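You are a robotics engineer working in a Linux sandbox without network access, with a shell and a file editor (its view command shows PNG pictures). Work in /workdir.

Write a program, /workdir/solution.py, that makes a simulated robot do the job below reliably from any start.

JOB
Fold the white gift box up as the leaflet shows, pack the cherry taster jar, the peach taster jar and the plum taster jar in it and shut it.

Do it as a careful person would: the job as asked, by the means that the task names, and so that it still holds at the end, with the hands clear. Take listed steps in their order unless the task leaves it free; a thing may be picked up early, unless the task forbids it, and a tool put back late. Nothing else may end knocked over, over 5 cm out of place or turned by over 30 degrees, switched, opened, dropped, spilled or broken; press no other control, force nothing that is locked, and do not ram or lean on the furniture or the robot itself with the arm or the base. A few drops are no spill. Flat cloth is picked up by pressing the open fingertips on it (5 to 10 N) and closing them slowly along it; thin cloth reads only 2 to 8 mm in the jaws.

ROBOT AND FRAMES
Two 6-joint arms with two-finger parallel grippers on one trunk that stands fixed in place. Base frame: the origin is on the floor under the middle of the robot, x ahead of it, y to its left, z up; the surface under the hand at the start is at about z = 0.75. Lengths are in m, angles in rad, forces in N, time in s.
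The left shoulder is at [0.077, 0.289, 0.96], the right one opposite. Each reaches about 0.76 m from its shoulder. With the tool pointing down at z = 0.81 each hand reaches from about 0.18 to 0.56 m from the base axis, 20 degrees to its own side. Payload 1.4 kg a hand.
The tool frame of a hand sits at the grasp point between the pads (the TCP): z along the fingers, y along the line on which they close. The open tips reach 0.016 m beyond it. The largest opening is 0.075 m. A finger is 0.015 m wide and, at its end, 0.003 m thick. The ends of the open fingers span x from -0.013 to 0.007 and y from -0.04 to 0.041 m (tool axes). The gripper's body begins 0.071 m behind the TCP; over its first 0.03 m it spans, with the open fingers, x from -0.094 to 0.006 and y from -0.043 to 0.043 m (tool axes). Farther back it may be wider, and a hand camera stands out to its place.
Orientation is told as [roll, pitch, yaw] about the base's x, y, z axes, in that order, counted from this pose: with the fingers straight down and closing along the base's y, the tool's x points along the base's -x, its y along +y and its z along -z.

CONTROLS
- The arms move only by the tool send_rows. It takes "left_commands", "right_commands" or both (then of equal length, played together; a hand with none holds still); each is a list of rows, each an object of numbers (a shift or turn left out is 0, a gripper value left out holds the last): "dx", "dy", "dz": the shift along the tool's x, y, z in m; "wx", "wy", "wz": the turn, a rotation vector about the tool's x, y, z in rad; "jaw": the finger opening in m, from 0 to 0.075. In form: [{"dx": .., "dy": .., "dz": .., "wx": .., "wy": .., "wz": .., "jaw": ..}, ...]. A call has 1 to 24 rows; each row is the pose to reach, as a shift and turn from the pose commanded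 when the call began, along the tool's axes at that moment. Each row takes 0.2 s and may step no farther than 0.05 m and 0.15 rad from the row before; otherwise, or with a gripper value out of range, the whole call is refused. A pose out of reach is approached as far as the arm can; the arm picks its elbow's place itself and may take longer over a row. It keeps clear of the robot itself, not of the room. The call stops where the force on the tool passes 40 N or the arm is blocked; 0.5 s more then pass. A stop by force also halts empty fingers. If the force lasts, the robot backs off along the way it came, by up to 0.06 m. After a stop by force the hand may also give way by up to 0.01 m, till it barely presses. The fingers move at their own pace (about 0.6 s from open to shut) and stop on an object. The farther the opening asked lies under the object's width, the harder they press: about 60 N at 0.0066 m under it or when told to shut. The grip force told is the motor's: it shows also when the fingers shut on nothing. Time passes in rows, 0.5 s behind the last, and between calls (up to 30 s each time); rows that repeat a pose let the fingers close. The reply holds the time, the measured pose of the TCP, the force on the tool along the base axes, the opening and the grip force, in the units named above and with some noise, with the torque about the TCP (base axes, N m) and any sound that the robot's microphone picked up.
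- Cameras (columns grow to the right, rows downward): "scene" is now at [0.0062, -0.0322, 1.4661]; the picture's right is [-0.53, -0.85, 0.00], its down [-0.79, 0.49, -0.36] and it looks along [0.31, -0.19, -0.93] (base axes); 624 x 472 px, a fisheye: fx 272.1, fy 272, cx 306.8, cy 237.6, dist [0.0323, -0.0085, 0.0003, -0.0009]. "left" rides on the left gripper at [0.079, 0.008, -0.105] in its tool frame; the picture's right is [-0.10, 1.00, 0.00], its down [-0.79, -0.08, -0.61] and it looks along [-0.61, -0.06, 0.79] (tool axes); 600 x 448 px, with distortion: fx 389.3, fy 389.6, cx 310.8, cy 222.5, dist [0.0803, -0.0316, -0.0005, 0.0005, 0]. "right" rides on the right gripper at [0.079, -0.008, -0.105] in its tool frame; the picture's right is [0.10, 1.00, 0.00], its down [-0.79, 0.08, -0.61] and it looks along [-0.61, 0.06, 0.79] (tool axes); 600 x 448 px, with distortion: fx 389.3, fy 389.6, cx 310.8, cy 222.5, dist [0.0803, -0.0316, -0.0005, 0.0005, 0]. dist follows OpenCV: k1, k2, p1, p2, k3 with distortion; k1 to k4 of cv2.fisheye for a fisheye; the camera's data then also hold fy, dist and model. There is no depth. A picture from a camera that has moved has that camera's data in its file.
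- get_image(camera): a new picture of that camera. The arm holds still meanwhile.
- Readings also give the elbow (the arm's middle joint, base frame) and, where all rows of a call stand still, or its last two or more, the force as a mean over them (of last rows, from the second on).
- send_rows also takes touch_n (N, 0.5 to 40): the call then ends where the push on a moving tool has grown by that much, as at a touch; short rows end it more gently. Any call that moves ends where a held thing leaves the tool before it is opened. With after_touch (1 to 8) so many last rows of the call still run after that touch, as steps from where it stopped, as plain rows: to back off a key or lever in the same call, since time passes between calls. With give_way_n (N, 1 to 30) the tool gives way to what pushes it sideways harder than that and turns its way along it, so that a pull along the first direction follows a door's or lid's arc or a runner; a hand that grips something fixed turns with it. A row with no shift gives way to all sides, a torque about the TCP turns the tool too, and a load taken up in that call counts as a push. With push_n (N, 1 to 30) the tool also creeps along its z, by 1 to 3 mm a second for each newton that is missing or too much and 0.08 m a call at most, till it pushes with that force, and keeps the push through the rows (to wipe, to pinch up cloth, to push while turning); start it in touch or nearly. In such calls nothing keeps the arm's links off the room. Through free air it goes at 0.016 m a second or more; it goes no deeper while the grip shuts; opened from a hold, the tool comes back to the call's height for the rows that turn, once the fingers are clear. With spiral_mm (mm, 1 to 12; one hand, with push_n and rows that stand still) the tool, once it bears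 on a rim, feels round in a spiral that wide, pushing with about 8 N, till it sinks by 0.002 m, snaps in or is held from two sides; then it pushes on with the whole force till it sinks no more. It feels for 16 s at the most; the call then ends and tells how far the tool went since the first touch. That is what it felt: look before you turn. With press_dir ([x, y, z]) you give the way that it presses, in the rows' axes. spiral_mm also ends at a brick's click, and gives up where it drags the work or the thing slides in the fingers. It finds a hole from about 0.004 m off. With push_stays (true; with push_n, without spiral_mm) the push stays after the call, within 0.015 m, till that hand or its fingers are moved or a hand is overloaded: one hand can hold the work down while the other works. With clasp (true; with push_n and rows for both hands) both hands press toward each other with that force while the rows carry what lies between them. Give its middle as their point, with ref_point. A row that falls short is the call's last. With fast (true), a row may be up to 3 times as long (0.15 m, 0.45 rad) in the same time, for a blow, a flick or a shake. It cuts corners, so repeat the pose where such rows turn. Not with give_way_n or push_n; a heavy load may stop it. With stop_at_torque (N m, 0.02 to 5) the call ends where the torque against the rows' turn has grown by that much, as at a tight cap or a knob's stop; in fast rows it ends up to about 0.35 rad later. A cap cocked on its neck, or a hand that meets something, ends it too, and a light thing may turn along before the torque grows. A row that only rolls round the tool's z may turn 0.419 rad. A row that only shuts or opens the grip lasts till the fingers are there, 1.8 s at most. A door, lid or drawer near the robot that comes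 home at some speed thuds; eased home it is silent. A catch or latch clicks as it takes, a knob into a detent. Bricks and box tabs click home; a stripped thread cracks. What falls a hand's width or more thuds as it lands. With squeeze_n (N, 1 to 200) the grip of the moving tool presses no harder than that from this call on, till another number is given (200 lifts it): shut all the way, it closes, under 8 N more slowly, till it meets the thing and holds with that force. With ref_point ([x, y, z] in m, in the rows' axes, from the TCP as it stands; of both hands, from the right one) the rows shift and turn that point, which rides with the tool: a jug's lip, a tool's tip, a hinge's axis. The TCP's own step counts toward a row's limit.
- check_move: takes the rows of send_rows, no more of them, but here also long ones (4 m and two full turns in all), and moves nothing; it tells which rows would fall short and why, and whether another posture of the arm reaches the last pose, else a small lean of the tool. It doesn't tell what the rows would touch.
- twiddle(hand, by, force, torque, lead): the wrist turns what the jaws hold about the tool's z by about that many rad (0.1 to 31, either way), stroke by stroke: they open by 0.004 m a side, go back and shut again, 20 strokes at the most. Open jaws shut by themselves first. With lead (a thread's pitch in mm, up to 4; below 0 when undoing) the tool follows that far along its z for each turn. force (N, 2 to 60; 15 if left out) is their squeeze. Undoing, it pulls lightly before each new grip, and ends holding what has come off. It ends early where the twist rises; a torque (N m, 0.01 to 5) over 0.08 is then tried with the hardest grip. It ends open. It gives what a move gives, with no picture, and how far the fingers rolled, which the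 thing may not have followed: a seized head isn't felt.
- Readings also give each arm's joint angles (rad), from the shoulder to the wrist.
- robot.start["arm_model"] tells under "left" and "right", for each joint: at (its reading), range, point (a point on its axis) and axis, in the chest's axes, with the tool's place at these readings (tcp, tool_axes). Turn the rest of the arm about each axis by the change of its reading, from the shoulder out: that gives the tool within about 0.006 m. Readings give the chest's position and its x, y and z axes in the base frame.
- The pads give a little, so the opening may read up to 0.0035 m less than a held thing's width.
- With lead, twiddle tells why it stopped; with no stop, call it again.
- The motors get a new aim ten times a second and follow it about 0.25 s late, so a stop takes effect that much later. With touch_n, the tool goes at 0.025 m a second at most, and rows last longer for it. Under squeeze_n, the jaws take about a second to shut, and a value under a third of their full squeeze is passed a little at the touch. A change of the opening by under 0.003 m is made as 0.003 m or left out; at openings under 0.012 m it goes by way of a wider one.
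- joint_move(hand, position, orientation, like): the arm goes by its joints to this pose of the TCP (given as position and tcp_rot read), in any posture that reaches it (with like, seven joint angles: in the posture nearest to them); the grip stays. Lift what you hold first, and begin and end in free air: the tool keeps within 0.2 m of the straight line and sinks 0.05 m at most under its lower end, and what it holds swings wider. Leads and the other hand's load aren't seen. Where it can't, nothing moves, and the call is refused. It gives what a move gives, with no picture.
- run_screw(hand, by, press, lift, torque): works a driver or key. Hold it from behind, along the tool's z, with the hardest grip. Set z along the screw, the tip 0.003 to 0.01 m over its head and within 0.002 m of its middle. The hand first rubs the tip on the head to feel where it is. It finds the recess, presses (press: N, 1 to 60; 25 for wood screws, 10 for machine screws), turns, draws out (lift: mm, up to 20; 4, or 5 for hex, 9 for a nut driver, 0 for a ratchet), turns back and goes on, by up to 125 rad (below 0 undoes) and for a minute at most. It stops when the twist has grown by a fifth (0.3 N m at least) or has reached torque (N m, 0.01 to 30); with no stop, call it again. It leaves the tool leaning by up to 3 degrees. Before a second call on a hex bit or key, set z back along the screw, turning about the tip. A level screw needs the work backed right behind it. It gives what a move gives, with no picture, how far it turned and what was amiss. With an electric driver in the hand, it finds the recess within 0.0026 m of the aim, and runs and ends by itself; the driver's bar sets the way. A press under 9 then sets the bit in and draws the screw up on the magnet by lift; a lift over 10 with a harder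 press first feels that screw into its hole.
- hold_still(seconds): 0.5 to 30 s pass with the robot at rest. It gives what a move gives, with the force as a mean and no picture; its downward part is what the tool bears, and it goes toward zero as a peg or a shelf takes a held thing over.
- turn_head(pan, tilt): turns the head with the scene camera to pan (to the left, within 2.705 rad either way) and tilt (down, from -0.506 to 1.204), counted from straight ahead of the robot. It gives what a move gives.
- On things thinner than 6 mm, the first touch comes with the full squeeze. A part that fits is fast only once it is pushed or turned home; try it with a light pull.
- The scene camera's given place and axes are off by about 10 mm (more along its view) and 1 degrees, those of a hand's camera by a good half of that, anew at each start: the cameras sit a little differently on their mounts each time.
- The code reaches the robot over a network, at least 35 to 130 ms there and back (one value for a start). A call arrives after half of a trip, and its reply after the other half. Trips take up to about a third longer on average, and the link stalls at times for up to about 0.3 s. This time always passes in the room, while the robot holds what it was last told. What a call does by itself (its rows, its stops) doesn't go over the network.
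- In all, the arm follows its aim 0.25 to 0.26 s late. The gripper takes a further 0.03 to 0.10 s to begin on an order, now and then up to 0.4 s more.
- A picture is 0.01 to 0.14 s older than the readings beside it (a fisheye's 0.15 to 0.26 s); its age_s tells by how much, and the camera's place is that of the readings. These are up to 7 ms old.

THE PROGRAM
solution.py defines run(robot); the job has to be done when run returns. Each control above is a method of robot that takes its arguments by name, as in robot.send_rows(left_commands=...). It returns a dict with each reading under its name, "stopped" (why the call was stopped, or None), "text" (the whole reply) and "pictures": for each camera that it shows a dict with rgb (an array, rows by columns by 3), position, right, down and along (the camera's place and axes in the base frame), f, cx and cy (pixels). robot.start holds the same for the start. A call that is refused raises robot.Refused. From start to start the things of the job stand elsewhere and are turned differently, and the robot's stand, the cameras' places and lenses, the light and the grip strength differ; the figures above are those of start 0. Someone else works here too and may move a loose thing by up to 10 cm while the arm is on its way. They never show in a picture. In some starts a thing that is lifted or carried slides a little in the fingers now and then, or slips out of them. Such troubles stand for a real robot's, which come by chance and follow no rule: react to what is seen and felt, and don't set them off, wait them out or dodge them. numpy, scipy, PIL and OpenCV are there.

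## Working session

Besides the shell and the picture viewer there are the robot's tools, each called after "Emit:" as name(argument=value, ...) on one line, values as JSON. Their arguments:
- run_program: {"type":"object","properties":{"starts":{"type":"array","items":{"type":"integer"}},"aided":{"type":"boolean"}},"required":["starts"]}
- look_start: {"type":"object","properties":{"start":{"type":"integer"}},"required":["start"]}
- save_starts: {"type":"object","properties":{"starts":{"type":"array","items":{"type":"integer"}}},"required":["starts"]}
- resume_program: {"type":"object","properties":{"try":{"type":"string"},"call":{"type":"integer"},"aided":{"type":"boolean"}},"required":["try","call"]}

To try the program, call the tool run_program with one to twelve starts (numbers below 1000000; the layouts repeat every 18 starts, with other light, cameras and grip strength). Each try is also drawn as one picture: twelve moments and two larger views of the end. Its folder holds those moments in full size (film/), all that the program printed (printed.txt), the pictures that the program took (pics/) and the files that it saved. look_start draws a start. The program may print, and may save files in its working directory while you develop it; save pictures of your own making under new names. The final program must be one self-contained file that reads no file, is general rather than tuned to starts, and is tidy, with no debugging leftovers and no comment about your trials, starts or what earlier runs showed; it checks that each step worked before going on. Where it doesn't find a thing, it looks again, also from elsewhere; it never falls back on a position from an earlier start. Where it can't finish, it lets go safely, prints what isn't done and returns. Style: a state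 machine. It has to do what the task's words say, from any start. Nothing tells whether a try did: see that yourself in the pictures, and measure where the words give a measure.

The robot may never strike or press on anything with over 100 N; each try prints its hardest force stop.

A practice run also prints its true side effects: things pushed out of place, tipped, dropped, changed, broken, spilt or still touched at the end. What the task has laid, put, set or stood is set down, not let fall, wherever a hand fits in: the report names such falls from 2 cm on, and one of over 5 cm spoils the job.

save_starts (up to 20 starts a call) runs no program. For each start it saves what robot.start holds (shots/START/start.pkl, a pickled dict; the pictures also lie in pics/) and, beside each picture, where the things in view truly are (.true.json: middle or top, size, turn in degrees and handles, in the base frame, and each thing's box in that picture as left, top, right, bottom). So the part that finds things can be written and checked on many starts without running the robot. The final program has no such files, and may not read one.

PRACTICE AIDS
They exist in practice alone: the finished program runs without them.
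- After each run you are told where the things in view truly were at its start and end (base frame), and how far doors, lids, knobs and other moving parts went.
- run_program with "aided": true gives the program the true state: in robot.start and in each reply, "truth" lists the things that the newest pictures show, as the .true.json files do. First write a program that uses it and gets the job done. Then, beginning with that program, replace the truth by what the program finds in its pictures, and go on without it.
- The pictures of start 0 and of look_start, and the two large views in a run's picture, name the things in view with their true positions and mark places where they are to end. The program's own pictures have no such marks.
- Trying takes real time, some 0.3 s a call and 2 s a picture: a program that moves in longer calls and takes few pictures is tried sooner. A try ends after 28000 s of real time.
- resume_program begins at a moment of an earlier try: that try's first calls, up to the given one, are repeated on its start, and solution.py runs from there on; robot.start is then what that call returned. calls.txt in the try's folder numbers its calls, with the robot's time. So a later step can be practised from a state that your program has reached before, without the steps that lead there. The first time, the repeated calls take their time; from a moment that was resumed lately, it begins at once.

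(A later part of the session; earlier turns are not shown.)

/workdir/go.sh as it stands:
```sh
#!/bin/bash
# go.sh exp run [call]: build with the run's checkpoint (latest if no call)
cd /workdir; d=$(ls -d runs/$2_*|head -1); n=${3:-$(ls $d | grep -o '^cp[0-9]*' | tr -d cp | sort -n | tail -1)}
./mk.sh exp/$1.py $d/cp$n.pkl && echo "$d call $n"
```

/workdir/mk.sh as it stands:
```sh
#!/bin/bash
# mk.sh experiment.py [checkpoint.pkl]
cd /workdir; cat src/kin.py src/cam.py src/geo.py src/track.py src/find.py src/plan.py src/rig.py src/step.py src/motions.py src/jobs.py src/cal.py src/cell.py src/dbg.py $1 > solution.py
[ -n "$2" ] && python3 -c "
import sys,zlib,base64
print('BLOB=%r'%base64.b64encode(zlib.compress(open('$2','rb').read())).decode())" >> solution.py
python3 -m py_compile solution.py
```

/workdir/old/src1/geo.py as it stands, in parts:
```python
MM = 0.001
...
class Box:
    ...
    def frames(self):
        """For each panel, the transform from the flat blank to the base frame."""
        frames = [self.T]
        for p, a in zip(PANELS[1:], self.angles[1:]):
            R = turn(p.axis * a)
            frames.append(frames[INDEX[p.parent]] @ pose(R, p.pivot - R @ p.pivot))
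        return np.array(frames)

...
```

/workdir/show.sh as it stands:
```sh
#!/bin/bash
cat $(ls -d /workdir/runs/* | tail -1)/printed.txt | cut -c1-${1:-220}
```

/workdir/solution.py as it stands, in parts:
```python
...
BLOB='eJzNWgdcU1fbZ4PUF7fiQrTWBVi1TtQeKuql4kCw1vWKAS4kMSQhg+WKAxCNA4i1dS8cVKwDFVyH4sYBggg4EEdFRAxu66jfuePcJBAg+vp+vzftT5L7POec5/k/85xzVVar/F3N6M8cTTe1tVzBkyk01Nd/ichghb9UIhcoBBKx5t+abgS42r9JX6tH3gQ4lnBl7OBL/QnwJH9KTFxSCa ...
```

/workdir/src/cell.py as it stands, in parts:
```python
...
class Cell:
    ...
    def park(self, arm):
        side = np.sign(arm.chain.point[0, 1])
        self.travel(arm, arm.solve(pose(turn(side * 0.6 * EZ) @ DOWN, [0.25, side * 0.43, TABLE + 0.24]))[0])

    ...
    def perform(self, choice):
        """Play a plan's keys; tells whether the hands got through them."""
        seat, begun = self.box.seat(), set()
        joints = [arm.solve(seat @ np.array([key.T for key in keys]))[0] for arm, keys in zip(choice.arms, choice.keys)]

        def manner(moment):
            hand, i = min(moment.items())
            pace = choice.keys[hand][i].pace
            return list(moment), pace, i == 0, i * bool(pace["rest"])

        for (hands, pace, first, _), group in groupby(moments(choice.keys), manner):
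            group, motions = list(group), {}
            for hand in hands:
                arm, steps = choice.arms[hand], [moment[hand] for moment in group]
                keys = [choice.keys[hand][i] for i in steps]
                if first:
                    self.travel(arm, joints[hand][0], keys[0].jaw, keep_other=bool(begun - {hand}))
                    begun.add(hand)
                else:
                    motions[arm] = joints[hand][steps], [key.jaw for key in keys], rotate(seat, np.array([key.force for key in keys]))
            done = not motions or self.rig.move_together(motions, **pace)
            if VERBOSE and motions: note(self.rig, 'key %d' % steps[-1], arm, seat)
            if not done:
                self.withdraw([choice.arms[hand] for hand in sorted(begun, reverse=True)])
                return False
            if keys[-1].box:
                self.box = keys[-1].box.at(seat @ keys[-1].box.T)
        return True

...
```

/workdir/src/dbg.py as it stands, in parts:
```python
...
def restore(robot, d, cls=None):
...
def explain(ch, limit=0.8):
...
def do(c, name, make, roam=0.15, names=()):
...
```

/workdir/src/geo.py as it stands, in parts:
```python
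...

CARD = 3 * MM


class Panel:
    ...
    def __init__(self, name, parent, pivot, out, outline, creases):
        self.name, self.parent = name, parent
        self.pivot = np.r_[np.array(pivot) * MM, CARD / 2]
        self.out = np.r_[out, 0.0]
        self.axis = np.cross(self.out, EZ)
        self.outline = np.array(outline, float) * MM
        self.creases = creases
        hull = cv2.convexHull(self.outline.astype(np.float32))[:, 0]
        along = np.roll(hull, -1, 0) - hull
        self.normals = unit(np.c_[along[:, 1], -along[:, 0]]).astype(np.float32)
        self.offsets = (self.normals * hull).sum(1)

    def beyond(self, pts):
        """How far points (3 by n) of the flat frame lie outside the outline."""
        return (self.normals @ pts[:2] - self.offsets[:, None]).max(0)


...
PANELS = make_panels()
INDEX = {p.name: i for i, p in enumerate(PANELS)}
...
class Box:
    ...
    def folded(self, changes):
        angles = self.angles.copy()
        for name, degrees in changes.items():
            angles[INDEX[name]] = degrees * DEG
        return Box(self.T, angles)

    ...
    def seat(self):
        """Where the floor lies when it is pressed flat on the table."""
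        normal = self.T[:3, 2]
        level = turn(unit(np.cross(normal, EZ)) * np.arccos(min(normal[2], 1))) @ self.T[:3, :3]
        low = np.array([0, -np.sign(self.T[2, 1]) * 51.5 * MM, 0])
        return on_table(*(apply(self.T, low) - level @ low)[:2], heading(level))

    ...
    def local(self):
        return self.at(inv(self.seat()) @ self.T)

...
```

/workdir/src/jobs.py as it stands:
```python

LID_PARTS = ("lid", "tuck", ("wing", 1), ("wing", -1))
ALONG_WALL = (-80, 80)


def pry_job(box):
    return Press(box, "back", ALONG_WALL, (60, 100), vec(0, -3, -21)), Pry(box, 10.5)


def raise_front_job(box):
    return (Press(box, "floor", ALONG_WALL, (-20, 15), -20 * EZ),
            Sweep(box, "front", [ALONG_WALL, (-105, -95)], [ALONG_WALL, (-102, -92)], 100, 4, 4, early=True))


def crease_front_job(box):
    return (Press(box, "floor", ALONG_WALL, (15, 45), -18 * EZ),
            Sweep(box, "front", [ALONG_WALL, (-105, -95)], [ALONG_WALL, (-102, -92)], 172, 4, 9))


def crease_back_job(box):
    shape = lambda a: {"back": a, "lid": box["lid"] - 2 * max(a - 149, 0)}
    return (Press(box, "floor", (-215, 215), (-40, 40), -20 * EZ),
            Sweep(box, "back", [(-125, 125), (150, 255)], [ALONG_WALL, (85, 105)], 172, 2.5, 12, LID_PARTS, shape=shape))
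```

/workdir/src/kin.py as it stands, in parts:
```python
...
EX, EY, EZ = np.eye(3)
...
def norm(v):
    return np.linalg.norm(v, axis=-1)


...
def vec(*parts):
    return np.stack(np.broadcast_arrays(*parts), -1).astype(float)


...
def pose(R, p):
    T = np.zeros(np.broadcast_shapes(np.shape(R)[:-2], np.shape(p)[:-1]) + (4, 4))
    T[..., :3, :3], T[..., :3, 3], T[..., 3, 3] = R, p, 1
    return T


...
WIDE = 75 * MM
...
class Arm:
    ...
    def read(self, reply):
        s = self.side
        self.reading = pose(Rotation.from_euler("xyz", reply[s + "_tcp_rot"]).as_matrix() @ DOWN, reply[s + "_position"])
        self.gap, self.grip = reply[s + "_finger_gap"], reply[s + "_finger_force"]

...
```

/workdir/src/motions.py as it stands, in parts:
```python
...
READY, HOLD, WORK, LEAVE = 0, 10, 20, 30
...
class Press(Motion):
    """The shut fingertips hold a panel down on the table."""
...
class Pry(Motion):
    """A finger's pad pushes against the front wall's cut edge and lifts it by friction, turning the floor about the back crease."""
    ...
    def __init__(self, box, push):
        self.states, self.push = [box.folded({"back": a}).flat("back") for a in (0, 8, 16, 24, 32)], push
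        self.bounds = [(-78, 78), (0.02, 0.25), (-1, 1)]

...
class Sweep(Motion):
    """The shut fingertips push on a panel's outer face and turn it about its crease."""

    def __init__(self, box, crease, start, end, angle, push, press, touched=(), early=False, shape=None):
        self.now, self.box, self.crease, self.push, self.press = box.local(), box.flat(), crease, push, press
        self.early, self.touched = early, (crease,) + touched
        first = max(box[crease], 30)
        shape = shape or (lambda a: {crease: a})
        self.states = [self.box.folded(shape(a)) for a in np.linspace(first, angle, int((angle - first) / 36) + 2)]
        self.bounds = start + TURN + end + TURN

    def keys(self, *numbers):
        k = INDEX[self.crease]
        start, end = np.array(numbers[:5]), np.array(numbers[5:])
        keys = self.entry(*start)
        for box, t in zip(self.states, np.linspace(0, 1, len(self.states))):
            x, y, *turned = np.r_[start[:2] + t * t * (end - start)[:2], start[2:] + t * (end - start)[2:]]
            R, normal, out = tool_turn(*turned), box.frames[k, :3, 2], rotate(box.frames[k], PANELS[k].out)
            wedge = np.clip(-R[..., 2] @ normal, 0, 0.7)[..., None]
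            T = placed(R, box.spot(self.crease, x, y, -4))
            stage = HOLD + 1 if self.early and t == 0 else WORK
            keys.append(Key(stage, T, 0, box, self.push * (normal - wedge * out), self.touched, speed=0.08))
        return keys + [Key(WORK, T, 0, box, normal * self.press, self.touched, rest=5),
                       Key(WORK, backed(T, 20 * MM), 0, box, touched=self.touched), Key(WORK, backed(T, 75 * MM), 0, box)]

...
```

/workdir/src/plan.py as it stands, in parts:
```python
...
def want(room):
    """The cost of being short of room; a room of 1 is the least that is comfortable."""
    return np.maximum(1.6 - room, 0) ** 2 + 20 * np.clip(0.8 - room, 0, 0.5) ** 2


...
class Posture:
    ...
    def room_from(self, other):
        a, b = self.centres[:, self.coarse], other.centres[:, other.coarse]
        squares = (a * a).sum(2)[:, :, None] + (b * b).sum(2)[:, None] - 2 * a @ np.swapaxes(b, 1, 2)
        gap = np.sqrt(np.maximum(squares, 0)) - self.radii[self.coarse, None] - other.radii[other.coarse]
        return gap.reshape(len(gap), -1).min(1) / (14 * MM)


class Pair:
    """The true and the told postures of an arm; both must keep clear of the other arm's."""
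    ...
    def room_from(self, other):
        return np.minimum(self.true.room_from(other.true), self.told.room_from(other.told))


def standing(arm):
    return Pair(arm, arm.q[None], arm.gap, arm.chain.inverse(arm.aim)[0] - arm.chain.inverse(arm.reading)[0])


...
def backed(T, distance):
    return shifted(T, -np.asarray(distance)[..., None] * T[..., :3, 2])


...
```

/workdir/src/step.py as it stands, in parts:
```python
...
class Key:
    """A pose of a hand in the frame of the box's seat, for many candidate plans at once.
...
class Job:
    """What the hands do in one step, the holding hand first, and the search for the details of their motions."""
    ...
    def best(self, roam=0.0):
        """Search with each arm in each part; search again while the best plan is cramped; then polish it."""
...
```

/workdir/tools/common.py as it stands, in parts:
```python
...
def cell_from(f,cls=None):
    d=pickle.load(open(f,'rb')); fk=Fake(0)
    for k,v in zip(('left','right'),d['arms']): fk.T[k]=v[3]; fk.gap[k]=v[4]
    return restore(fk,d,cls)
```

Emit:
resume_program(try="035_start2", call=87, aided=true)

```text
start 2: the program ran to its end; ended at 270 s after 27 calls; force stops 0; side effects: none; picture: runs/036_start2/film.png
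truly, at the start (base frame, m): white gift box middle [0.389, 0.171, 0.751], turned -64.0 degrees; cherry taster jar middle [0.385, -0.25, 0.773], turned -68.0 degrees; white gift box inside top [0.393, 0.173, 0.753], turned -64.0 degrees; peach taster jar middle [0.459, -0.22, 0.773], turned -68.0 degrees; plum taster jar middle [0.533, -0.189, 0.773], turned -68.0 degrees; white gift box front wall middle [0.315, 0.136, 0.751], turned to 0.0 degrees (shut 90.0, open 0.0); white gift box right front ear middle [0.365, 0.035, 0.751], turned to -0.0 degrees (shut 90.0, open 0.0); white gift box left front ear middle [0.267, 0.238, 0.751], turned to -0.0 degrees (shut 90.0, open 0.0); white gift box right outer wall middle [0.443, 0.06, 0.751], turned to -0.0 degrees (shut 90.0, open 0.0); white gift box left outer wall middle [0.335, 0.283, 0.751], turned to -0.0 degrees (shut 90.0, open 0.0); white gift box back wall middle [0.463, 0.207, 0.751], turned to -0.0 degrees (shut 90.0, open 0.0); white gift box right wall top middle [0.458, 0.029, 0.751], turned to -0.0 degrees (shut 90.0, open 0.0); white gift box left wall top middle [0.32, 0.313, 0.751], turned to -0.0 degrees (shut 90.0, open 0.0); white gift box right back ear middle [0.51, 0.105, 0.751], turned to 0.0 degrees (shut 90.0, open 0.0); white gift box right inner wall middle [0.472, 0.0, 0.751], turned to -0.0 degrees (shut 90.0, open 0.0); white gift box left back ear middle [0.412, 0.308, 0.751], turned to 0.0 degrees (shut 90.0, open 0.0)
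truly, at the end (base frame, m): white gift box middle [0.403, 0.086, 0.757], turned 7.0 degrees; cherry taster jar middle [0.385, -0.25, 0.773], turned -68.0 degrees; white gift box inside top [0.403, 0.09, 0.758], turned 7.0 degrees; peach taster jar middle [0.459, -0.22, 0.773], turned -68.0 degrees; plum taster jar middle [0.533, -0.189, 0.773], turned -68.0 degrees; white gift box left front ear middle [0.302, -0.008, 0.765], turned to 0.0 degrees (shut 90.0, open 0.0); white gift box front wall middle [0.413, 0.005, 0.765], turned to 0.4 degrees (shut 90.0, open 0.0); white gift box left outer wall middle [0.28, 0.07, 0.757], turned to 1.0 degrees (shut 90.0, open 0.0); white gift box back wall middle [0.393, 0.167, 0.752], turned to 5.9 degrees (shut 90.0, open 0.0); white gift box left wall top middle [0.247, 0.066, 0.758], turned to 0.0 degrees (shut 90.0, open 0.0); white gift box right back ear middle [0.505, 0.179, 0.752], turned to 0.0 degrees (shut 90.0, open 0.0); white gift box lid middle [0.383, 0.247, 0.752], turned to 0.4 degrees (shut 90.0, open 0.0); white gift box right outer wall middle [0.526, 0.101, 0.757], turned to 1.0 degrees (shut 90.0, open 0.0); white gift box right lid wing middle [0.487, 0.26, 0.752], turned to 0.1 degrees (shut 90.0, open 0.0); white gift box left inner wall middle [0.214, 0.062, 0.758], turned to 0.0 degrees (shut 90.0, open 0.0); white gift box right wall top middle [0.56, 0.105, 0.758], turned to 0.0 degrees (shut 90.0, open 0.0)
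truly, parts that move: white gift box front wall turns from 90 (shut) to 0 (open) degrees: 0 at the start, -0.1 to 7.2 on the way, 0.4 at the end; white gift box right front ear turns from 90 (shut) to 0 (open) degrees: -0 at the start, -0 to -0 on the way, 0 at the end; white gift box left front ear turns from 90 (shut) to 0 (open) degrees: -0 at the start, -0 to -0 on the way, 0 at the end; white gift box right outer wall turns from 90 (shut) to 0 (open) degrees: -0 at the start, -0 to 1 on the way, 1 at the end; white gift box left outer wall turns from 90 (shut) to 0 (open) degrees: -0 at the start, -0 to 1.2 on the way, 1 at the end; white gift box back wall turns from 90 (shut) to 0 (open) degrees: -0 at the start, -0 to 29.7 on the way, 5.9 at the end; white gift box right wall top turns from 90 (shut) to 0 (open) degrees: -0 at the start, -0 to -0 on the way, 0 at the end; white gift box left wall top turns from 90 (shut) to 0 (open) degrees: -0 at the start, -0 to -0 on the way, 0 at the end
pry
  l cost 0.0 room 1.74: reach 0.0 own [0. 0.] strain 0.0 seat 0.0
  x -41 90 0.00 -0.00 0.48 -40 0.10 0.61 0.40 0.08 0.11
221 key 1 l -41,91,10 F 0,0,-1 g0 |  (403 86 y7 t0) 
223 key 2 l -42,92,0 F 2,-2,-15 g0 |  (403 86 y7 t0) 
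228 key 1 r -46,-111,2 F 0,0,-2 g40 |  (403 86 y7 t0) 
233 key 7 r -45,-67,83 F 0,7,-1 g41 | F=7 B=26 (403 91 y7 t26) 
234 key 8 r -42,-78,100 F 0,0,1 g40 | B=4 (403 86 y7 t4) 
235 key 4 l -44,92,41 F 0,0,2 g0 | B=4 (403 86 y7 t4) 
look 101: B=4 box(0.394 0.084 0.754 y7 t4) share 0.97 off [-0.   0.   0.5 -1.1  1.   0. ]
pry
  l cost 0.0 room 1.73: reach 0.0 own [0. 0.] strain 0.0 seat 0.0
  x -34 88 0.00 0.00 1.01 -34 0.10 0.52 0.39 0.08 0.12
249 key 1 l -33,88,10 F 0,0,-1 g0 | B=4 (403 86 y7 t4) 
251 key 2 l -38,92,-1 F 2,-2,-15 g0 | B=4 (403 86 y7 t4) 
255 key 1 r -38,-109,4 F 0,0,-2 g40 |  (403 86 y7 t2) 
260 key 7 r -37,-63,86 F 0,6,-1 g40 | F=6 B=30 (403 93 y7 t30) 
261 key 8 r -34,-79,101 F 0,0,1 g40 | B=6 (403 86 y7 t5) 
262 key 4 l -38,90,40 F 0,1,3 g0 | B=6 (403 86 y7 t6) 
look 114: B=5 box(0.395 0.083 0.756 y7 t6) share 0.95 off [ 0.3  0.2  0.4 -0.6 -0.   0.3]
```

```bash
cd /workdir && python3 - <<'E'
def sub(f,a,b,n=1):
    s=open(f).read(); assert s.count(a)>=1,(f,a); open(f,'w').write(s.replace(a,b) if n==0 else s.replace(a,b,n))
sub('src/motions.py','for a in (0, 8, 16, 24, 32)]','for a in (0, 10, 21, 32, 44)]')
E
./go.sh e18 035
```

```text
runs/035_start2 call 87
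```

Emit:
resume_program(try="035_start2", call=87, aided=true)

```text
start 2: the program ran to its end; ended at 403 s after 66 calls; force stops 0; side effects: jam box lid is still touched; jam box flap is still touched; jam box left dust is still touched; picture: runs/037_start2/film.png
truly, at the start (base frame, m): white gift box middle [0.389, 0.171, 0.751], turned -64.0 degrees; cherry taster jar middle [0.385, -0.25, 0.773], turned -68.0 degrees; white gift box inside top [0.393, 0.173, 0.753], turned -64.0 degrees; peach taster jar middle [0.459, -0.22, 0.773], turned -68.0 degrees; plum taster jar middle [0.533, -0.189, 0.773], turned -68.0 degrees; white gift box front wall middle [0.315, 0.136, 0.751], turned to 0.0 degrees (shut 90.0, open 0.0); white gift box right front ear middle [0.365, 0.035, 0.751], turned to -0.0 degrees (shut 90.0, open 0.0); white gift box left front ear middle [0.267, 0.238, 0.751], turned to -0.0 degrees (shut 90.0, open 0.0); white gift box right outer wall middle [0.443, 0.06, 0.751], turned to -0.0 degrees (shut 90.0, open 0.0); white gift box left outer wall middle [0.335, 0.283, 0.751], turned to -0.0 degrees (shut 90.0, open 0.0); white gift box back wall middle [0.463, 0.207, 0.751], turned to -0.0 degrees (shut 90.0, open 0.0); white gift box right wall top middle [0.458, 0.029, 0.751], turned to -0.0 degrees (shut 90.0, open 0.0); white gift box left wall top middle [0.32, 0.313, 0.751], turned to -0.0 degrees (shut 90.0, open 0.0); white gift box right back ear middle [0.51, 0.105, 0.751], turned to 0.0 degrees (shut 90.0, open 0.0); white gift box right inner wall middle [0.472, 0.0, 0.751], turned to -0.0 degrees (shut 90.0, open 0.0); white gift box left back ear middle [0.412, 0.308, 0.751], turned to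 0.0 degrees (shut 90.0, open 0.0)
truly, at the end (base frame, m): white gift box middle [0.32, 0.109, 0.822], turned -53.0 degrees; cherry taster jar middle [0.385, -0.25, 0.773], turned -68.0 degrees; white gift box inside top [0.316, 0.107, 0.822], turned -53.0 degrees; peach taster jar middle [0.459, -0.22, 0.773], turned -68.0 degrees; plum taster jar middle [0.533, -0.189, 0.773], turned -68.0 degrees; white gift box left back ear middle [0.191, 0.15, 0.853], turned to -0.1 degrees (shut 90.0, open 0.0); white gift box right wall top middle [0.415, -0.016, 0.805], turned to -0.7 degrees (shut 90.0, open 0.0); white gift box back wall middle [0.258, 0.06, 0.842], turned to 13.0 degrees (shut 90.0, open 0.0); white gift box right outer wall middle [0.395, 0.011, 0.809], turned to 1.0 degrees (shut 90.0, open 0.0); white gift box right inner wall middle [0.435, -0.042, 0.802], turned to -0.7 degrees (shut 90.0, open 0.0); white gift box right back ear middle [0.327, -0.028, 0.83], turned to 0.9 degrees (shut 90.0, open 0.0); white gift box left outer wall middle [0.245, 0.207, 0.835], turned to -0.8 degrees (shut 90.0, open 0.0); white gift box left wall top middle [0.225, 0.234, 0.839], turned to -1.3 degrees (shut 90.0, open 0.0); white gift box left lid wing middle [0.132, 0.093, 0.862], turned to 0.3 degrees (shut 90.0, open 0.0); white gift box lid middle [0.195, 0.01, 0.852], turned to -1.4 degrees (shut 90.0, open 0.0); white gift box left inner wall middle [0.205, 0.26, 0.844], turned to -1.3 degrees (shut 90.0, open 0.0)
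truly, parts that move: white gift box front wall turns from 90 (shut) to 0 (open) degrees: 0 at the start, 0 to 60.1 on the way, 33.2 at the end; white gift box right front ear turns from 90 (shut) to 0 (open) degrees: -0 at the start, -2 to 4.6 on the way, 3.1 at the end; white gift box left front ear turns from 90 (shut) to 0 (open) degrees: -0 at the start, -0.8 to 0.3 on the way, 0.3 at the end; white gift box right outer wall turns from 90 (shut) to 0 (open) degrees: -0 at the start, -5.5 to 3 on the way, 1 at the end; white gift box left outer wall turns from 90 (shut) to 0 (open) degrees: -0 at the start, -10.1 to 3 on the way, -0.8 at the end; white gift box back wall turns from 90 (shut) to 0 (open) degrees: -0 at the start, -0 to 38.2 on the way, 13 at the end; white gift box right wall top turns from 90 (shut) to 0 (open) degrees: -0 at the start, -4.5 to 1.2 on the way, -0.7 at the end; white gift box left wall top turns from 90 (shut) to 0 (open) degrees: -0 at the start, -5.3 to 0.1 on the way, -1.3 at the end
g0 | F=30 B=10 (403 95 y9 t10) 
look 115: F=30 B=10 box(0.394 0.092 0.759 y8 t10) share 0.93 off [-0.2 -0.3 -0.  -1.6  0.7 -0.1]
crease front
  l cost 0.0 room 1.70: reach 0.0 own [0. 0.] strain 0.0 seat 0.0
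  x -4.85 38 -0.01 0.00 0.16 -4.76 -104 0.32 0.72 -0.16 -4.54 -93 0.34 0.72 -0.14 0.39 0.09 0.15
287 key 1 l -4,40,12 F 0,0,-1 g0 | F=30 B=10 (403 95 y9 t10) 
288 key 2 l -6,43,-1 F 2,-1,-14 g0 | F=30 B=11 (403 94 y9 t0) 
295 key 7 r -13,-31,1 F 2,7,-6 g0 | F=58 B=13 lO=3 rO=3 (401 107 y8 t12) 
297 key 8 r -13,-32,0 F 2,8,-11 g0 | F=58 B=13 lO=3 rO=3 (401 107 y8 t12) 
299 key 10 r -25,-61,58 F -1,-2,3 g0 | F=41 B=15 lO=3 rO=3 (401 108 y8 t15) 
300 key 4 l -4,44,42 F 0,0,2 g0 | F=33 B=16 (400 115 y8 t16) 
look 128: F=31 B=13 box(0.386 0.114 0.762 y5 t13) share 0.92 off [ 0.6  0.3 -0.2 -0.3  0.1 -0.6]
crease back
  r cost 60.2 room -1.72: reach 0.3 own [0.1 0.2] strain 27.5 seat 0.0; 0.0 obst 0.6 b46; 0.1 obst 0.7 b46; 0.2 obst 0.7 b46; 1.5 box(h0) -1.7 b47; 0.3 obst 0.7 b46; 0.4 obst 0.6 b46
  x -154 5.15 0.06 0.15 1.60 95 192 -0.11 -0.71 0.45 14 101 0.10 0.11 0.31 0.39 0.11 0.09
  r cost 29.1 room 0.87: reach 0.1 own [0.3 1.5] strain 24.2 seat 1.6
  x 148 -39 -0.40 0.09 1.44 -89 196 0.46 -0.49 3.12 11 92 0.18 -0.60 2.47 0.34 0.09 -1.16
  drag share 0.80 cost 0.3 room 1.52 [-0.114  0.029 -0.061 -0.028  1.066  0.096 -0.019  1.091  0.114 -0.035  0.241  0.242  1.975  0.256 -0.169  1.489  0.386  0.112  0.092]
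344 key 1 r 97,-48,3 F 2,2,-10 g0 | F=22 (394 115 y6 t0) 
347 key 4 r -5,-126,2 F -2,-1,-7 g0 | F=18 B=10 (365 88 y-40 t0) 
349 key 5 r -2,-128,3 F -1,0,-3 g0 | F=20 B=10 (365 88 y-40 t0) 
350 key 7 r -17,-124,52 F -1,0,1 g0 | F=24 (365 87 y-40 t10) 
look 139: F=23 B=9 rfe=-2 box(0.356 0.084 0.759 y-40 t9) share 0.93 off [ 0.4 -0.4  0.1 -1.2  0.4 -0.1]
crease back
  r cost 30.1 room 0.75: reach 0.4 own [0.4 0.3] strain 25.3 seat 0.0; 1.2 box(h1) 0.8 b0
  x 169 -39 -0.40 0.14 -3.99 -75 204 0.82 -0.35 1.30 48 99 0.56 -0.36 0.96 0.36 0.08 -0.71
380 key 1 r 171,-36,27 F 0,0,0 g0 | F=24 (365 87 y-40 t10) 
382 key 2 r 173,-45,-1 F -1,1,-18 g0 | F=24 B=10 (364 86 y-40 t0) 
392 key 7 l 2,-4,1 F 10,-4,-9 g0 | F=38 B=31 lbe=-7 (347 49 y-29 t38) 
394 key 8 l -1,-5,-3 F 9,-4,-16 g0 | F=37 B=32 lbe=-7 (347 49 y-29 t37) 
396 key 10 l 9,30,70 F -1,1,1 g0 | F=33 B=18 lbe=-6 (353 81 y-35 t55) 
398 key 4 r 182,-45,50 F 0,0,2 g0 | F=33 B=18 lbe=-4 (354 80 y-36 t56) 
look 153: F=33 B=13 rfe=3 box(0.315 0.115 0.771 y-55 t159) share 0.14 off [ 1.6  0.2 -1.4  2.1  9.9  0.6]
```

```bash
cd /workdir && ./show.sh 200 | head -22
```

```text
pry
  l cost 0.0 room 1.74: reach 0.0 own [0. 0.] strain 0.0 seat 0.0
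  x -64 81 0.00 0.00 0.67 -63 0.10 0.47 0.40 0.08 0.11
225 key 1 l -63,83,10 F 0,-1,-2 g0 |  (403 86 y7 t0) 
226 key 2 l -65,84,0 F 2,-3,-15 g0 |  (403 86 y7 t0) 
231 key 1 r -68,-111,2 F 0,0,-1 g41 |  (403 86 y7 t0) 
236 key 7 r -67,-48,111 F 0,6,-2 g41 | F=7 B=38 lO=3 (402 98 y7 t38) 
238 key 8 r -65,-55,131 F 0,0,0 g41 | B=8 (403 86 y7 t8) 
239 key 4 l -65,84,41 F 0,0,1 g0 | B=8 (403 87 y7 t9) 
look 101: B=8 box(0.395 0.082 0.758 y7 t8) share 0.96 off [ 0.6  0.1  0.3 -0.3 -1.3 -0.2]
raise front
  l cost 2.7 room 0.75: reach 0.0 own [0. 0.] strain 0.0 seat 0.0; 1.2 box(h1) 0.8 b23
  x -31 9.34 0.07 -0.12 0.05 -38 -105 0.24 0.82 -0.07 -27 -93 0.23 0.98 -0.12 0.40 0.08 0.12
260 key 2 r -40,-108,10 F 0,2,-1 g0 | B=8 (403 87 y7 t9) 
264 key 1 l -29,10,16 F 0,-1,-2 g0 | B=8 (403 87 y7 t9) 
266 key 3 r -39,-101,22 F 0,2,3 g0 | F=15 B=9 (403 87 y7 t5) 
267 key 5 r -31,-61,32 F 1,8,1 g0 | F=60 B=10 (403 94 y9 t0) 
269 key 6 r -31,-61,32 F 1,8,1 g0 | F=60 B=10 (403 94 y9 t0) 
270 key 8 r -41,-111,81 F 0,-1,1 g0 | F=30 B=10 (403 94 y9 t0) 
272 key 4 l -36,17,46 F 0,1,2 g0 | F=30 B=10 (403 95 y9 t10) 
look 115: F=30 B=10 box(0.394 0.092 0.759 y8 t10) share 0.93 off [-0.2 -0.3 -0.  -1.6  0.7 -0.1]
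crease front
```

View /workdir/runs/037_start2/film.png

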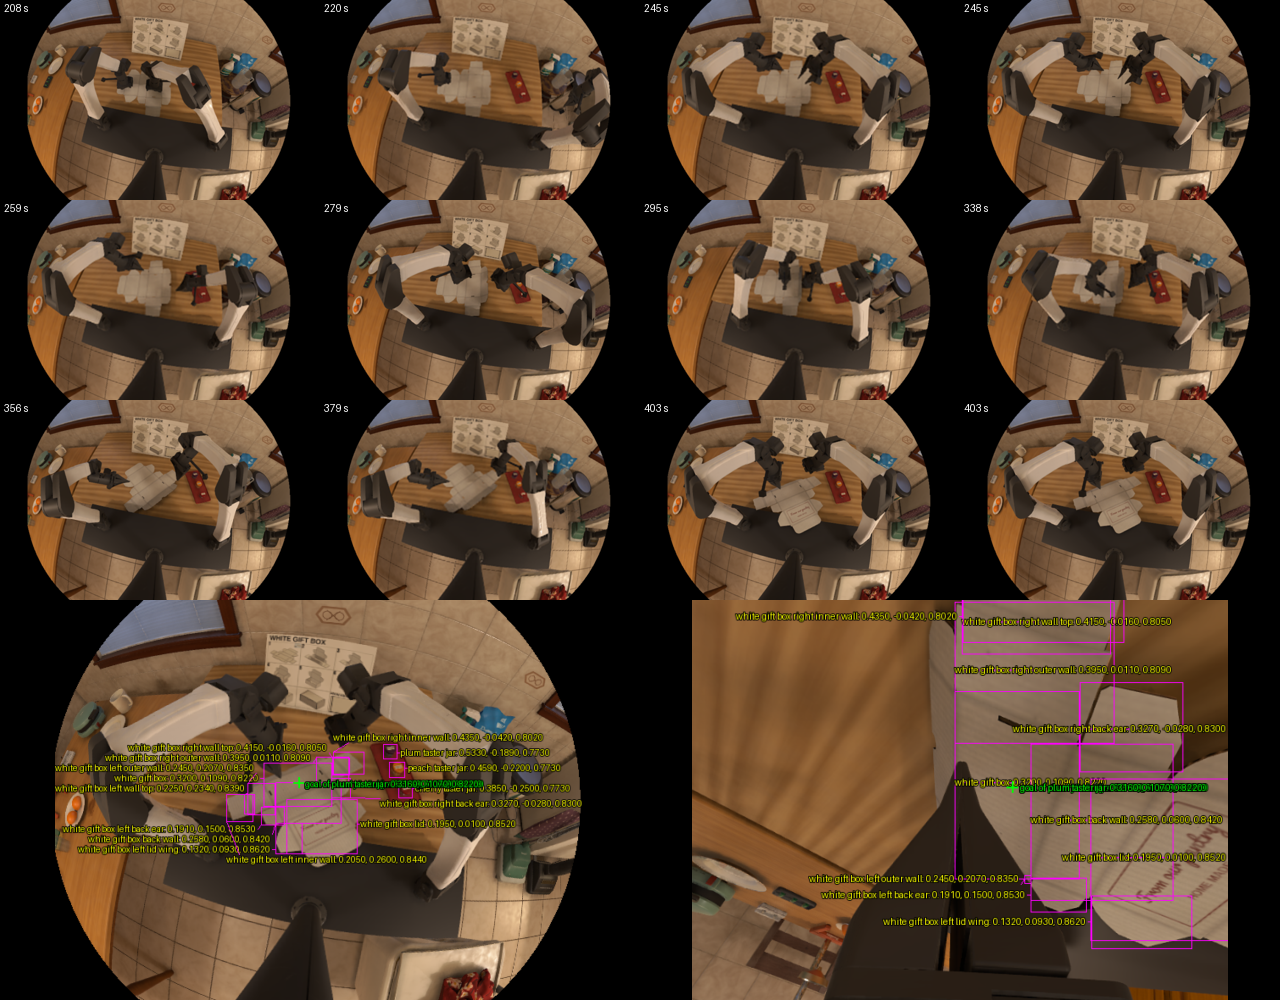

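```bash
cd /workdir && python3 - <<'E'
def sub(f,a,b,n=1):
    s=open(f).read(); assert s.count(a)>=1,(f,a); open(f,'w').write(s.replace(a,b) if n==0 else s.replace(a,b,n))
sub('src/motions.py','''    def __init__(self, box, crease, start, end, angle, push, press, touched=(), early=False, shape=None):
        self.now, self.box, self.crease, self.push, self.press = box.local(), box.flat(), crease, push, press
        self.early, self.touched = early, (crease,) + touched
        first = max(box[crease], 30)
        shape = shape or (lambda a: {crease: a})
        self.states = [self.box.folded(shape(a)) for a in np.linspace(first, angle, int((angle - first) / 36) + 2)]''','''    def __init__(self, box, crease, start, end, angle, press=1.0, touched=(), early=False):
        self.now, self.box, self.crease, self.press = box.local(), box.flat(), crease, press
        self.early, self.touched = early, (crease,) + touched
        first = max(box[crease] + 5, 25)
        self.states = [self.box.folded({crease: a}) for a in np.linspace(first, angle, int((angle - first) / 36) + 2)]''')
sub('src/motions.py','''            wedge = np.clip(-R[..., 2] @ normal, 0, 0.7)[..., None]
''','''            wedge = np.clip(-R[..., 2] @ normal, 0, 0.7)[..., None]
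            push = PANELS[k].moment / ((vec(x, y, 0) * MM - PANELS[k].pivot) @ PANELS[k].out)[..., None]
''')
sub('src/motions.py','''box, self.push * (normal - wedge * out), self.touched''','''box, push * (normal - wedge * out) * (1 if t else 0.6), self.touched''')
sub('src/motions.py','''normal * self.press, self.touched, rest=5''','''normal * push * self.press, self.touched, rest=5''')
open('src/motions.py','a').write('''

class Pinch(Motion):
    """The fingers take a panel by its faces and lead it through some states of the box."""
    OPEN, REACH = 26 * MM, 85 * MM

    def __init__(self, box, panels, xs, ys, ways, states, forces):
        self.now, self.panels, self.states, self.forces = box.local(), panels, states, forces
        self.bounds = [xs, ys, ways, (-1, 1)]

    def keys(self, x, y, way, flip):
        along, across = vec(np.cos(way), np.sin(way), 0), vec(0, 0, np.sign(flip))
        grip = pose(np.stack([np.cross(across, along), across, along], -1), vec(x, y, 1.5) * MM)
        at = lambda box: box.frames[INDEX[self.panels[0]]] @ grip
        held = dict(touched=self.panels, depth=self.REACH)
        T = at(self.now)
        keys = [Key(HOLD, backed(T, 65 * MM), self.OPEN, self.now), Key(HOLD, T, self.OPEN, self.now, speed=0.08, rest=1),
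                Key(HOLD, T, 0, self.now, **held, rest=5, squeeze_n=30)]
        for box, force in zip(self.states, self.forces):
            T = at(box)
            keys.append(Key(WORK, T, 0, box, force, **held, speed=0.12, rest=4 * (force is self.forces[-2])))
        return keys + [Key(LEAVE, T, self.OPEN, None, rest=2), Key(LEAVE, backed(T, 65 * MM), self.OPEN, None)]

    def cost(self, x, y, way, flip):
        spots = [np.array([x + d * np.cos(way), y + d * np.sin(way)]) * MM for d in (-8, 12)]
        off_card = [np.min([PANELS[INDEX[name]].beyond(spot) for name in self.panels], 0) for spot in spots]
        return 10 * want(-np.max(off_card, 0) / (6 * MM))
''')
sub('src/geo.py','''        self.creases = creases
''','''        self.creases = creases
        self.moment = CREASE * np.ptp(self.outline @ self.axis[:2])
''')
sub('src/geo.py','''CARD = 3 * MM
''','''CARD = 3 * MM
CREASE = 1.9  # N m to be asked for per metre of crease
''')
open('src/jobs.py','w').write('''

LID_PARTS = ("lid", "tuck", ("wing", 1), ("wing", -1))
ALONG_WALL = (-80, 80)


def pry_job(box):
    return Press(box, "back", ALONG_WALL, (60, 100), vec(0, -3, -21)), Pry(box, 10.5)


def raise_front_job(box):
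    return (Press(box, "floor", ALONG_WALL, (-25, 10), vec(0, -2, -21)),
            Sweep(box, "front", [ALONG_WALL, (-105, -98)], [ALONG_WALL, (-102, -98)], 70, early=True))


def raise_back_job(box):
    return (Press(box, "floor", ALONG_WALL, (-30, 20), -20 * EZ),
            Sweep(box, "back", [(-100, 100), (170, 258)], [(-75, 75), (140, 250)], 110, touched=LID_PARTS))


def crease_back_job(box):
    flat = box.flat()
    angles = list(np.linspace(box["back"], 166, 5)[1:]) + [140, 115, 88]
    states = [flat.folded({"back": a, "front": min(box["front"], 175 - a)}) for a in angles]
    return (Pinch(box, LID_PARTS, (-125, 125), (150, 258), (-np.pi, 0), states, np.outer([1, 2.5, 3.5, 4, 2, 1, 0], -EZ)),)


def crease_front_job(box):
    return (Press(box, "floor", ALONG_WALL, (15, 45), vec(0, -3.5, -21)),
            Sweep(box, "front", [ALONG_WALL, (-105, -98)], [ALONG_WALL, (-102, -96)], 172, 1.6))
''')
sub('src/motions.py','''        for box, force in zip(self.states, self.forces):
            T = at(box)
            keys.append(Key(WORK, T, 0, box, force, **held, speed=0.12, rest=4 * (force is self.forces[-2])))''','''        for box, force in zip(self.states, self.forces):
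            T = at(box)
            keys.append(Key(WORK, T, 0, box, force, **held, speed=0.12, rest=5 * int(norm(force) > 0.99 * norm(self.forces).max() > 0)))''')
sub('src/cell.py','''        def manner(moment):''','''        first, second = choice.arms
        way = Pair(first, joints[0], WIDE)
        if len(joints) == 1 or way.room_from(standing(second)).min() < 1.5:
            self.park(second)

        def manner(moment):''')
sub('src/cell.py','keep_other=bool(begun - {hand})','keep_other=bool(begun)')
sub('src/cell.py','for (hands, pace, first, _), group','for (hands, pace, arriving, _), group')
sub('src/cell.py','                if first:\n','                if arriving:\n')
E
cat > tools/t7.py <<'E'
exec(open('/workdir/tools/common.py').read())
c=cell_from(sys.argv[1]); b=c.box.at(c.box.seat())
def st(**k):
    return b.folded({'front':k.get('F',0),'back':k.get('B',0)})
for name,box,job in (('raise back',st(F=30,B=10),raise_back_job),('crease back',st(F=30,B=55),crease_back_job),('crease front',st(F=28,B=88),crease_front_job)):
    for roam in (0,0.15):
        t0=time.time(); c.box=box; ch=Job(c,*job(box)).best(roam); print(name,roam,'%.1fs'%(time.time()-t0)); explain(ch)
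E
python3 tools/t7.py runs/037_start2/cp115.pkl
```

```text
raise back 0 25.8s
  r cost 13.9 room -0.71: reach 10.3 own [0.4 0.4] strain 1.5 seat 0.0; 0.2 lee 11.6 lag 80; 0.3 box(h0) 0.8 b62
  x -80 -30 -0.18 0.44 0.07 24 257 0.43 -0.99 0.34 -52 209 0.08 -0.71 -0.79 0.39 0.09 0.15
raise back 0.15 25.3s
  r cost 2.7 room 1.58: reach 0.0 own [0.2 0. ] strain 1.1 seat 1.4
  x -41 -29 -0.01 0.31 -0.06 47 258 -0.31 -0.97 -0.26 -27 199 -0.12 -0.77 -0.11 0.41 0.02 0.47
crease back 0 9.3s
  l cost 220.3 room -3.00: reach 29.4 own [4.1] strain 0.0 seat 0.0; 0.0 lee 0.2 lag 0; 0.1 box(h0) -0.8 b58; 0.2 box(h0) -0.8 b58; 0.3 box(h0) -0.8 b58; 0.4 box(h0) -0.8 b58; 0.5 box(h0) -0.8 b58; 0.6 lee -1.4 lag 27; 0.6 obst -1.1 b62; 0.6 box(h0) -1.1 b58; 0.7 box(h0) -0.8 b58; 0.8 box(h0) -0.8 b58; 0.9 box(h0) -0.8 b58; 0.10 box(h0) -0.8 b58
  x 32 258 -0.35 -0.60 0.39 0.09 0.15
crease back 0.15 4.5s
  l cost 0.8 room 1.34: reach 0.0 own [0.] strain 0.0 seat 0.7
  x 16 251 -0.71 -0.42 0.41 0.10 -0.39
crease front 0 23.6s
  l cost 28.9 room 0.21: reach 0.1 own [0.5 0.1] strain 13.5 seat 0.0; 1.5 box(h0) 0.2 b52
  x -77 31 0.31 0.36 -3.17 -29 -102 -0.05 0.76 -0.00 26 -96 -0.11 0.88 0.69 0.39 0.09 0.15
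crease front 0.15 31.4s
  l cost 18.4 room 0.68: reach 0.8 own [0.2 0.1] strain 3.3 seat 2.0; 0.1 box(h0) 0.8 b52; 0.2 box(h0) 0.8 b52; 1.5 arms 2.9/0.7; 0.3 box(h0) 0.8 b52
  x 80 24 -0.21 0.25 -0.21 54 -102 0.54 0.56 -0.31 33 -99 0.74 0.77 -0.70 0.32 0.06 1.14
```

```bash
cd /workdir && cat > exp/e18.py <<'E'
def run(robot):
    c=restore(robot,BLOB)
    do(c,'raise back',raise_back_job,names=('back','lid'))
    if c.box['back']<40: return
    do(c,'crease back',crease_back_job,names=('back','lid'))
    if c.box['back']<70: return
    do(c,'crease front',crease_front_job,names=('front',))
E
./go.sh e18 037 115
```

```text
runs/037_start2 call 115
```

Emit:
resume_program(try="037_start2", call=115, aided=true)

```text
start 2: the program ran to its end; ended at 571 s after 86 calls; force stops 0; side effects: none; picture: runs/038_start2/film.png
truly, at the start (base frame, m): white gift box middle [0.389, 0.171, 0.751], turned -64.0 degrees; cherry taster jar middle [0.385, -0.25, 0.773], turned -68.0 degrees; white gift box inside top [0.393, 0.173, 0.753], turned -64.0 degrees; peach taster jar middle [0.459, -0.22, 0.773], turned -68.0 degrees; plum taster jar middle [0.533, -0.189, 0.773], turned -68.0 degrees; white gift box front wall middle [0.315, 0.136, 0.751], turned to 0.0 degrees (shut 90.0, open 0.0); white gift box right front ear middle [0.365, 0.035, 0.751], turned to -0.0 degrees (shut 90.0, open 0.0); white gift box left front ear middle [0.267, 0.238, 0.751], turned to -0.0 degrees (shut 90.0, open 0.0); white gift box right outer wall middle [0.443, 0.06, 0.751], turned to -0.0 degrees (shut 90.0, open 0.0); white gift box left outer wall middle [0.335, 0.283, 0.751], turned to -0.0 degrees (shut 90.0, open 0.0); white gift box back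 wall middle [0.463, 0.207, 0.751], turned to -0.0 degrees (shut 90.0, open 0.0); white gift box right wall top middle [0.458, 0.029, 0.751], turned to -0.0 degrees (shut 90.0, open 0.0); white gift box left wall top middle [0.32, 0.313, 0.751], turned to -0.0 degrees (shut 90.0, open 0.0); white gift box right back ear middle [0.51, 0.105, 0.751], turned to 0.0 degrees (shut 90.0, open 0.0); white gift box right inner wall middle [0.472, 0.0, 0.751], turned to -0.0 degrees (shut 90.0, open 0.0); white gift box left back ear middle [0.412, 0.308, 0.751], turned to 0.0 degrees (shut 90.0, open 0.0)
truly, at the end (base frame, m): white gift box middle [0.448, 0.053, 0.751], turned -4.0 degrees; cherry taster jar middle [0.385, -0.25, 0.773], turned -68.0 degrees; white gift box inside top [0.449, 0.057, 0.753], turned -4.0 degrees; peach taster jar middle [0.459, -0.22, 0.773], turned -68.0 degrees; plum taster jar middle [0.533, -0.189, 0.773], turned -68.0 degrees; white gift box tuck flap middle [0.453, 0.136, 0.935], turned to -0.4 degrees (shut 90.0, open 0.0); white gift box left lid wing middle [0.349, 0.135, 0.859], turned to 0.1 degrees (shut 90.0, open 0.0); white gift box front wall middle [0.445, -0.003, 0.781], turned to 81.3 degrees (shut 90.0, open 0.0); white gift box lid middle [0.453, 0.129, 0.859], turned to 14.1 degrees (shut 90.0, open 0.0); taster jar tray middle [0.459, -0.22, 0.755], turned -68.0 degrees; white gift box right front ear middle [0.556, -0.014, 0.78], turned to -11.4 degrees (shut 90.0, open 0.0); white gift box left front ear middle [0.333, 0.0, 0.78], turned to -11.4 degrees (shut 90.0, open 0.0); white gift box left back ear middle [0.34, 0.122, 0.779], turned to -1.3 degrees (shut 90.0, open 0.0); white gift box back wall middle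 [0.452, 0.115, 0.78], turned to 70.8 degrees (shut 90.0, open 0.0); white gift box left outer wall middle [0.324, 0.061, 0.752], turned to 0.0 degrees (shut 90.0, open 0.0); white gift box right lid wing middle [0.557, 0.123, 0.859], turned to 0.1 degrees (shut 90.0, open 0.0)
truly, parts that move: white gift box front wall turns from 90 (shut) to 0 (open) degrees: 0 at the start, 0 to 147.5 on the way, 81.3 at the end; white gift box right front ear turns from 90 (shut) to 0 (open) degrees: -0 at the start, -28.9 to -0 on the way, -11.4 at the end; white gift box left front ear turns from 90 (shut) to 0 (open) degrees: -0 at the start, -28.9 to 0.3 on the way, -11.4 at the end; white gift box right outer wall turns from 90 (shut) to 0 (open) degrees: -0 at the start, -0 to 0.9 on the way, -0 at the end; white gift box left outer wall turns from 90 (shut) to 0 (open) degrees: -0 at the start, -0 to 2.6 on the way, 0 at the end; white gift box back wall turns from 90 (shut) to 0 (open) degrees: -0 at the start, -0 to 139.7 on the way, 70.8 at the end; white gift box right wall top turns from 90 (shut) to 0 (open) degrees: -0 at the start, -0 to 0.1 on the way, 0.1 at the end; white gift box left wall top turns from 90 (shut) to 0 (open) degrees: -0 at the start, -0 to 1.1 on the way, 0.4 at the end
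seat 0.0; 0.0 lee -1.9 lag 0; 0.1 lee 0.6 lag 0; 0.1 box(h0) -1.1 b58; 0.2 lee 0.6 lag 0; 0.2 box(h0) -1.1 b58; 0.3 box(h0) -1.1 b58; 0.4 box(h0) -1.1 b58; 0.5 box(h0) -1.1 b58; 0.6 lee -2.2 lag 28; 0.6 obst -0.9 b44; 0.6 box(h0) -1.7 b58; 0.7 box(h0) -1.1 b58; 0.8 box(h0) -1.1 b58; 0.9 box(h0) -1.1 b58; 0.10 box(h0) -1.1 b58
  x 29 258 -0.32 -0.13 0.42 0.06 0.15
  l cost 0.7 room 1.39: reach 0.0 own [0.] strain 0.0 seat 0.6
  x 6.42 247 -0.69 -0.48 0.42 0.07 -0.38
  drag share 1.00 cost 0.1 room 1.65 [ 0.075  0.016  0.049 -0.127 -0.528  0.107 -0.083 -0.517 -0.131 -0.016  0.037 -0.     2.028  0.035  0.209  1.986  0.42   0.059  0.149]
481 key 1 r -140,-20,1 F 1,0,-6 g0 | B=46 (428 62 y9 t0) 
483 key 4 r -134,31,1 F 2,5,-10 g0 | F=23 B=45 (432 69 y-3 t0) 
484 key 5 r -132,35,2 F 1,4,-7 g0 | F=23 B=45 (434 71 y-4 t0) 
485 key 7 r -120,55,50 F -1,0,3 g0 | F=24 B=45 (437 77 y-6 t0) 
look 174: F=23 B=45 TK=1 box(0.429 0.074 0.751 y-6 t0) share 0.98 off [ 0.   0.2  0.5 -0.4  0.5  0.9]
crease back
  l cost 1.7 room 0.87: reach 0.5 own [0.] strain 0.0 seat 0.0
  x -45 253 -0.44 -0.43 0.43 0.07 -0.11
506 key 1 l -30,192,142 F 3,-1,-2 g26 | B=45 (437 77 y-6 t0) 
509 key 2 l -30,190,140 F -1,0,0 g2 | B=45 (439 78 y-5 t0) 
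512 key 5 l -33,-89,133 F 0,0,-3 g2 | F=24 B=134 L=7 TK=-6 (434 82 y-5 t0) 
515 key 6 l -32,-134,48 F 3,-3,-5 g2 | F=24 B=140 L=37 TK=-7 lbe=-7 (427 85 y-4 t0) 
519 key 9 l -30,58,198 F 1,-1,-1 g2 | F=24 B=69 L=13 (457 57 y-7 t7) 
520 key 10 l -28,58,200 F -1,0,0 g26 | F=24 B=71 L=14 (448 53 y-4 t0) 
522 key 11 l -89,60,226 F 0,0,0 g26 | F=24 B=71 L=14 (448 53 y-4 t0) 
look 188: F=23 B=71 L=14 box(0.439 0.050 0.749 y-4 t0) share 0.86 off [ 0.1 -0.1  0.1 -1.1  0.6 -0.7]
crease front
  l cost 8.2 room 0.70: reach 0.0 own [0.4 0.1] strain 2.0 seat 0.0; 1.2 box(h1) 0.7 b23
  x -80 17 0.45 0.08 0.04 -71 -100 0.26 0.79 0.00 -29 -97 -0.27 1.00 0.31 0.44 0.05 -0.08
547 key 1 l -81,19,8 F 0,0,0 g1 | F=24 B=71 L=14 (448 53 y-4 t0) 
549 key 2 l -88,13,1 F 2,-3,-18 g1 | F=24 B=71 L=14 (448 53 y-4 t0) 
557 key 7 r -49,-15,27 F 3,7,-11 g0 | F=143 B=71 L=14 lfe=-18 rfe=-18 (448 53 y-4 t0) 
559 key 8 r -49,-13,24 F 3,7,-15 g0 | F=148 B=71 L=14 lfe=-29 rfe=-29 (448 53 y-4 t0) 
561 key 10 r -17,-67,52 F 1,-1,-1 g0 | F=82 B=71 L=14 lfe=-11 rfe=-11 (448 53 y-4 t0) 
562 key 4 l -95,14,38 F 0,0,0 g1 | F=81 B=71 L=14 lfe=-11 rfe=-11 (448 53 y-4 t0) 
look 201: F=81 B=71 L=14 rfe=-11 lfe=-11 lbe=-1 box(0.439 0.051 0.750 y-4 t0) share 0.89 off [ 0.   0.1  0.6 -1.5  1.6  0.4]
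```

```bash
cd /workdir && ./show.sh 170 | grep -A9 "^raise back" | grep -v "^  " | head -30
```

```text
raise back
317 key 1 r -128,-43,1 F 0,1,-7 g0 | F=30 B=11 (403 94 y9 t0) 
320 key 4 r -23,-74,2 F 3,0,-7 g0 | F=22 B=11 (429 144 y48 t0) 
321 key 5 r -23,-73,3 F 1,0,-5 g0 | F=22 B=11 (429 144 y48 t0) 
323 key 7 r -20,-69,52 F 0,-1,2 g0 | F=23 B=11 (429 145 y49 t11) 
--
raise back
367 key 1 l 69,-12,0 F 0,-2,-6 g0 | F=23 B=11 (429 144 y49 t0) 
371 key 4 l -54,-119,0 F -3,-2,-5 g0 | F=23 B=11 (420 35 y37 t0) 
372 key 5 l -58,-117,1 F -1,-1,-3 g0 | F=23 B=11 (419 35 y37 t0) 
373 key 7 l -63,-122,51 F 0,1,3 g0 | F=23 B=11 (419 35 y36 t10) 
--
raise back
398 key 1 r -57,-19,24 F 0,1,-1 g0 | F=23 B=11 (419 35 y36 t10) 
400 key 2 r -59,-29,-1 F 1,2,-18 g0 | F=23 B=11 (420 35 y36 t0) 
412 key 6 l -72,-7,178 F 0,-2,-1 g0 | F=23 B=102 L=10 TK=3 (416 36 y39 t0) 
414 key 7 l -72,-7,179 F 0,-2,-1 g0 | F=23 B=102 L=9 TK=3 (416 36 y39 t0) 
415 key 9 l -86,45,232 F 0,1,0 g0 | F=23 B=48 (416 36 y39 t0) 
417 key 4 r -62,-30,50 F 0,0,2 g0 | F=23 B=48 (416 36 y39 t0) 
look 151: F=23 B=48 TK=2 box(0.408 0.034 0.750 y38 t0) share 0.95 off [ 0.1 -0.2 -0.4 -0.6  1.3  0.1]
```

```bash
cd /workdir && ls runs/038_start2/pics | tail -8; cat tools/montage.py
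```

```text
230_scene.json
230_scene.png
242_right.json
242_right.png
243_left.json
243_left.png
244_scene.json
244_scene.png
import sys
from PIL import Image, ImageDraw
def montage(files,out,cols=3,scale=1.0,rot=0,crop=None):
    ims=[]
    for f in files:
        im=Image.open(f).convert('RGB')
        if crop: im=im.crop(crop)
        if rot: im=im.rotate(rot)
        if scale!=1: im=im.resize((int(im.width*scale),int(im.height*scale)),Image.LANCZOS)
        ImageDraw.Draw(im).text((3,3),f.split('/')[-1],fill=(0,255,0))
        ims.append(im)
    w=max(i.width for i in ims);h=max(i.height for i in ims)
    cols=min(cols,len(ims)); rows=(len(ims)+cols-1)//cols
    M=Image.new('RGB',(w*cols,h*rows))
    for i,im in enumerate(ims): M.paste(im,(w*(i%cols),h*(i//cols)))
    M.save(out)
if __name__=='__main__':
    import argparse
    a=argparse.ArgumentParser(); a.add_argument('files',nargs='+'); a.add_argument('-o',default='view/a.png'); a.add_argument('-c',type=int,default=3); a.add_argument('-s',type=float,default=1); a.add_argument('-r',type=int,default=0); a.add_argument('--crop',type=int,nargs=4)
    a=a.parse_args(); montage(a.files,a.o,a.c,a.s,a.r,a.crop)
```

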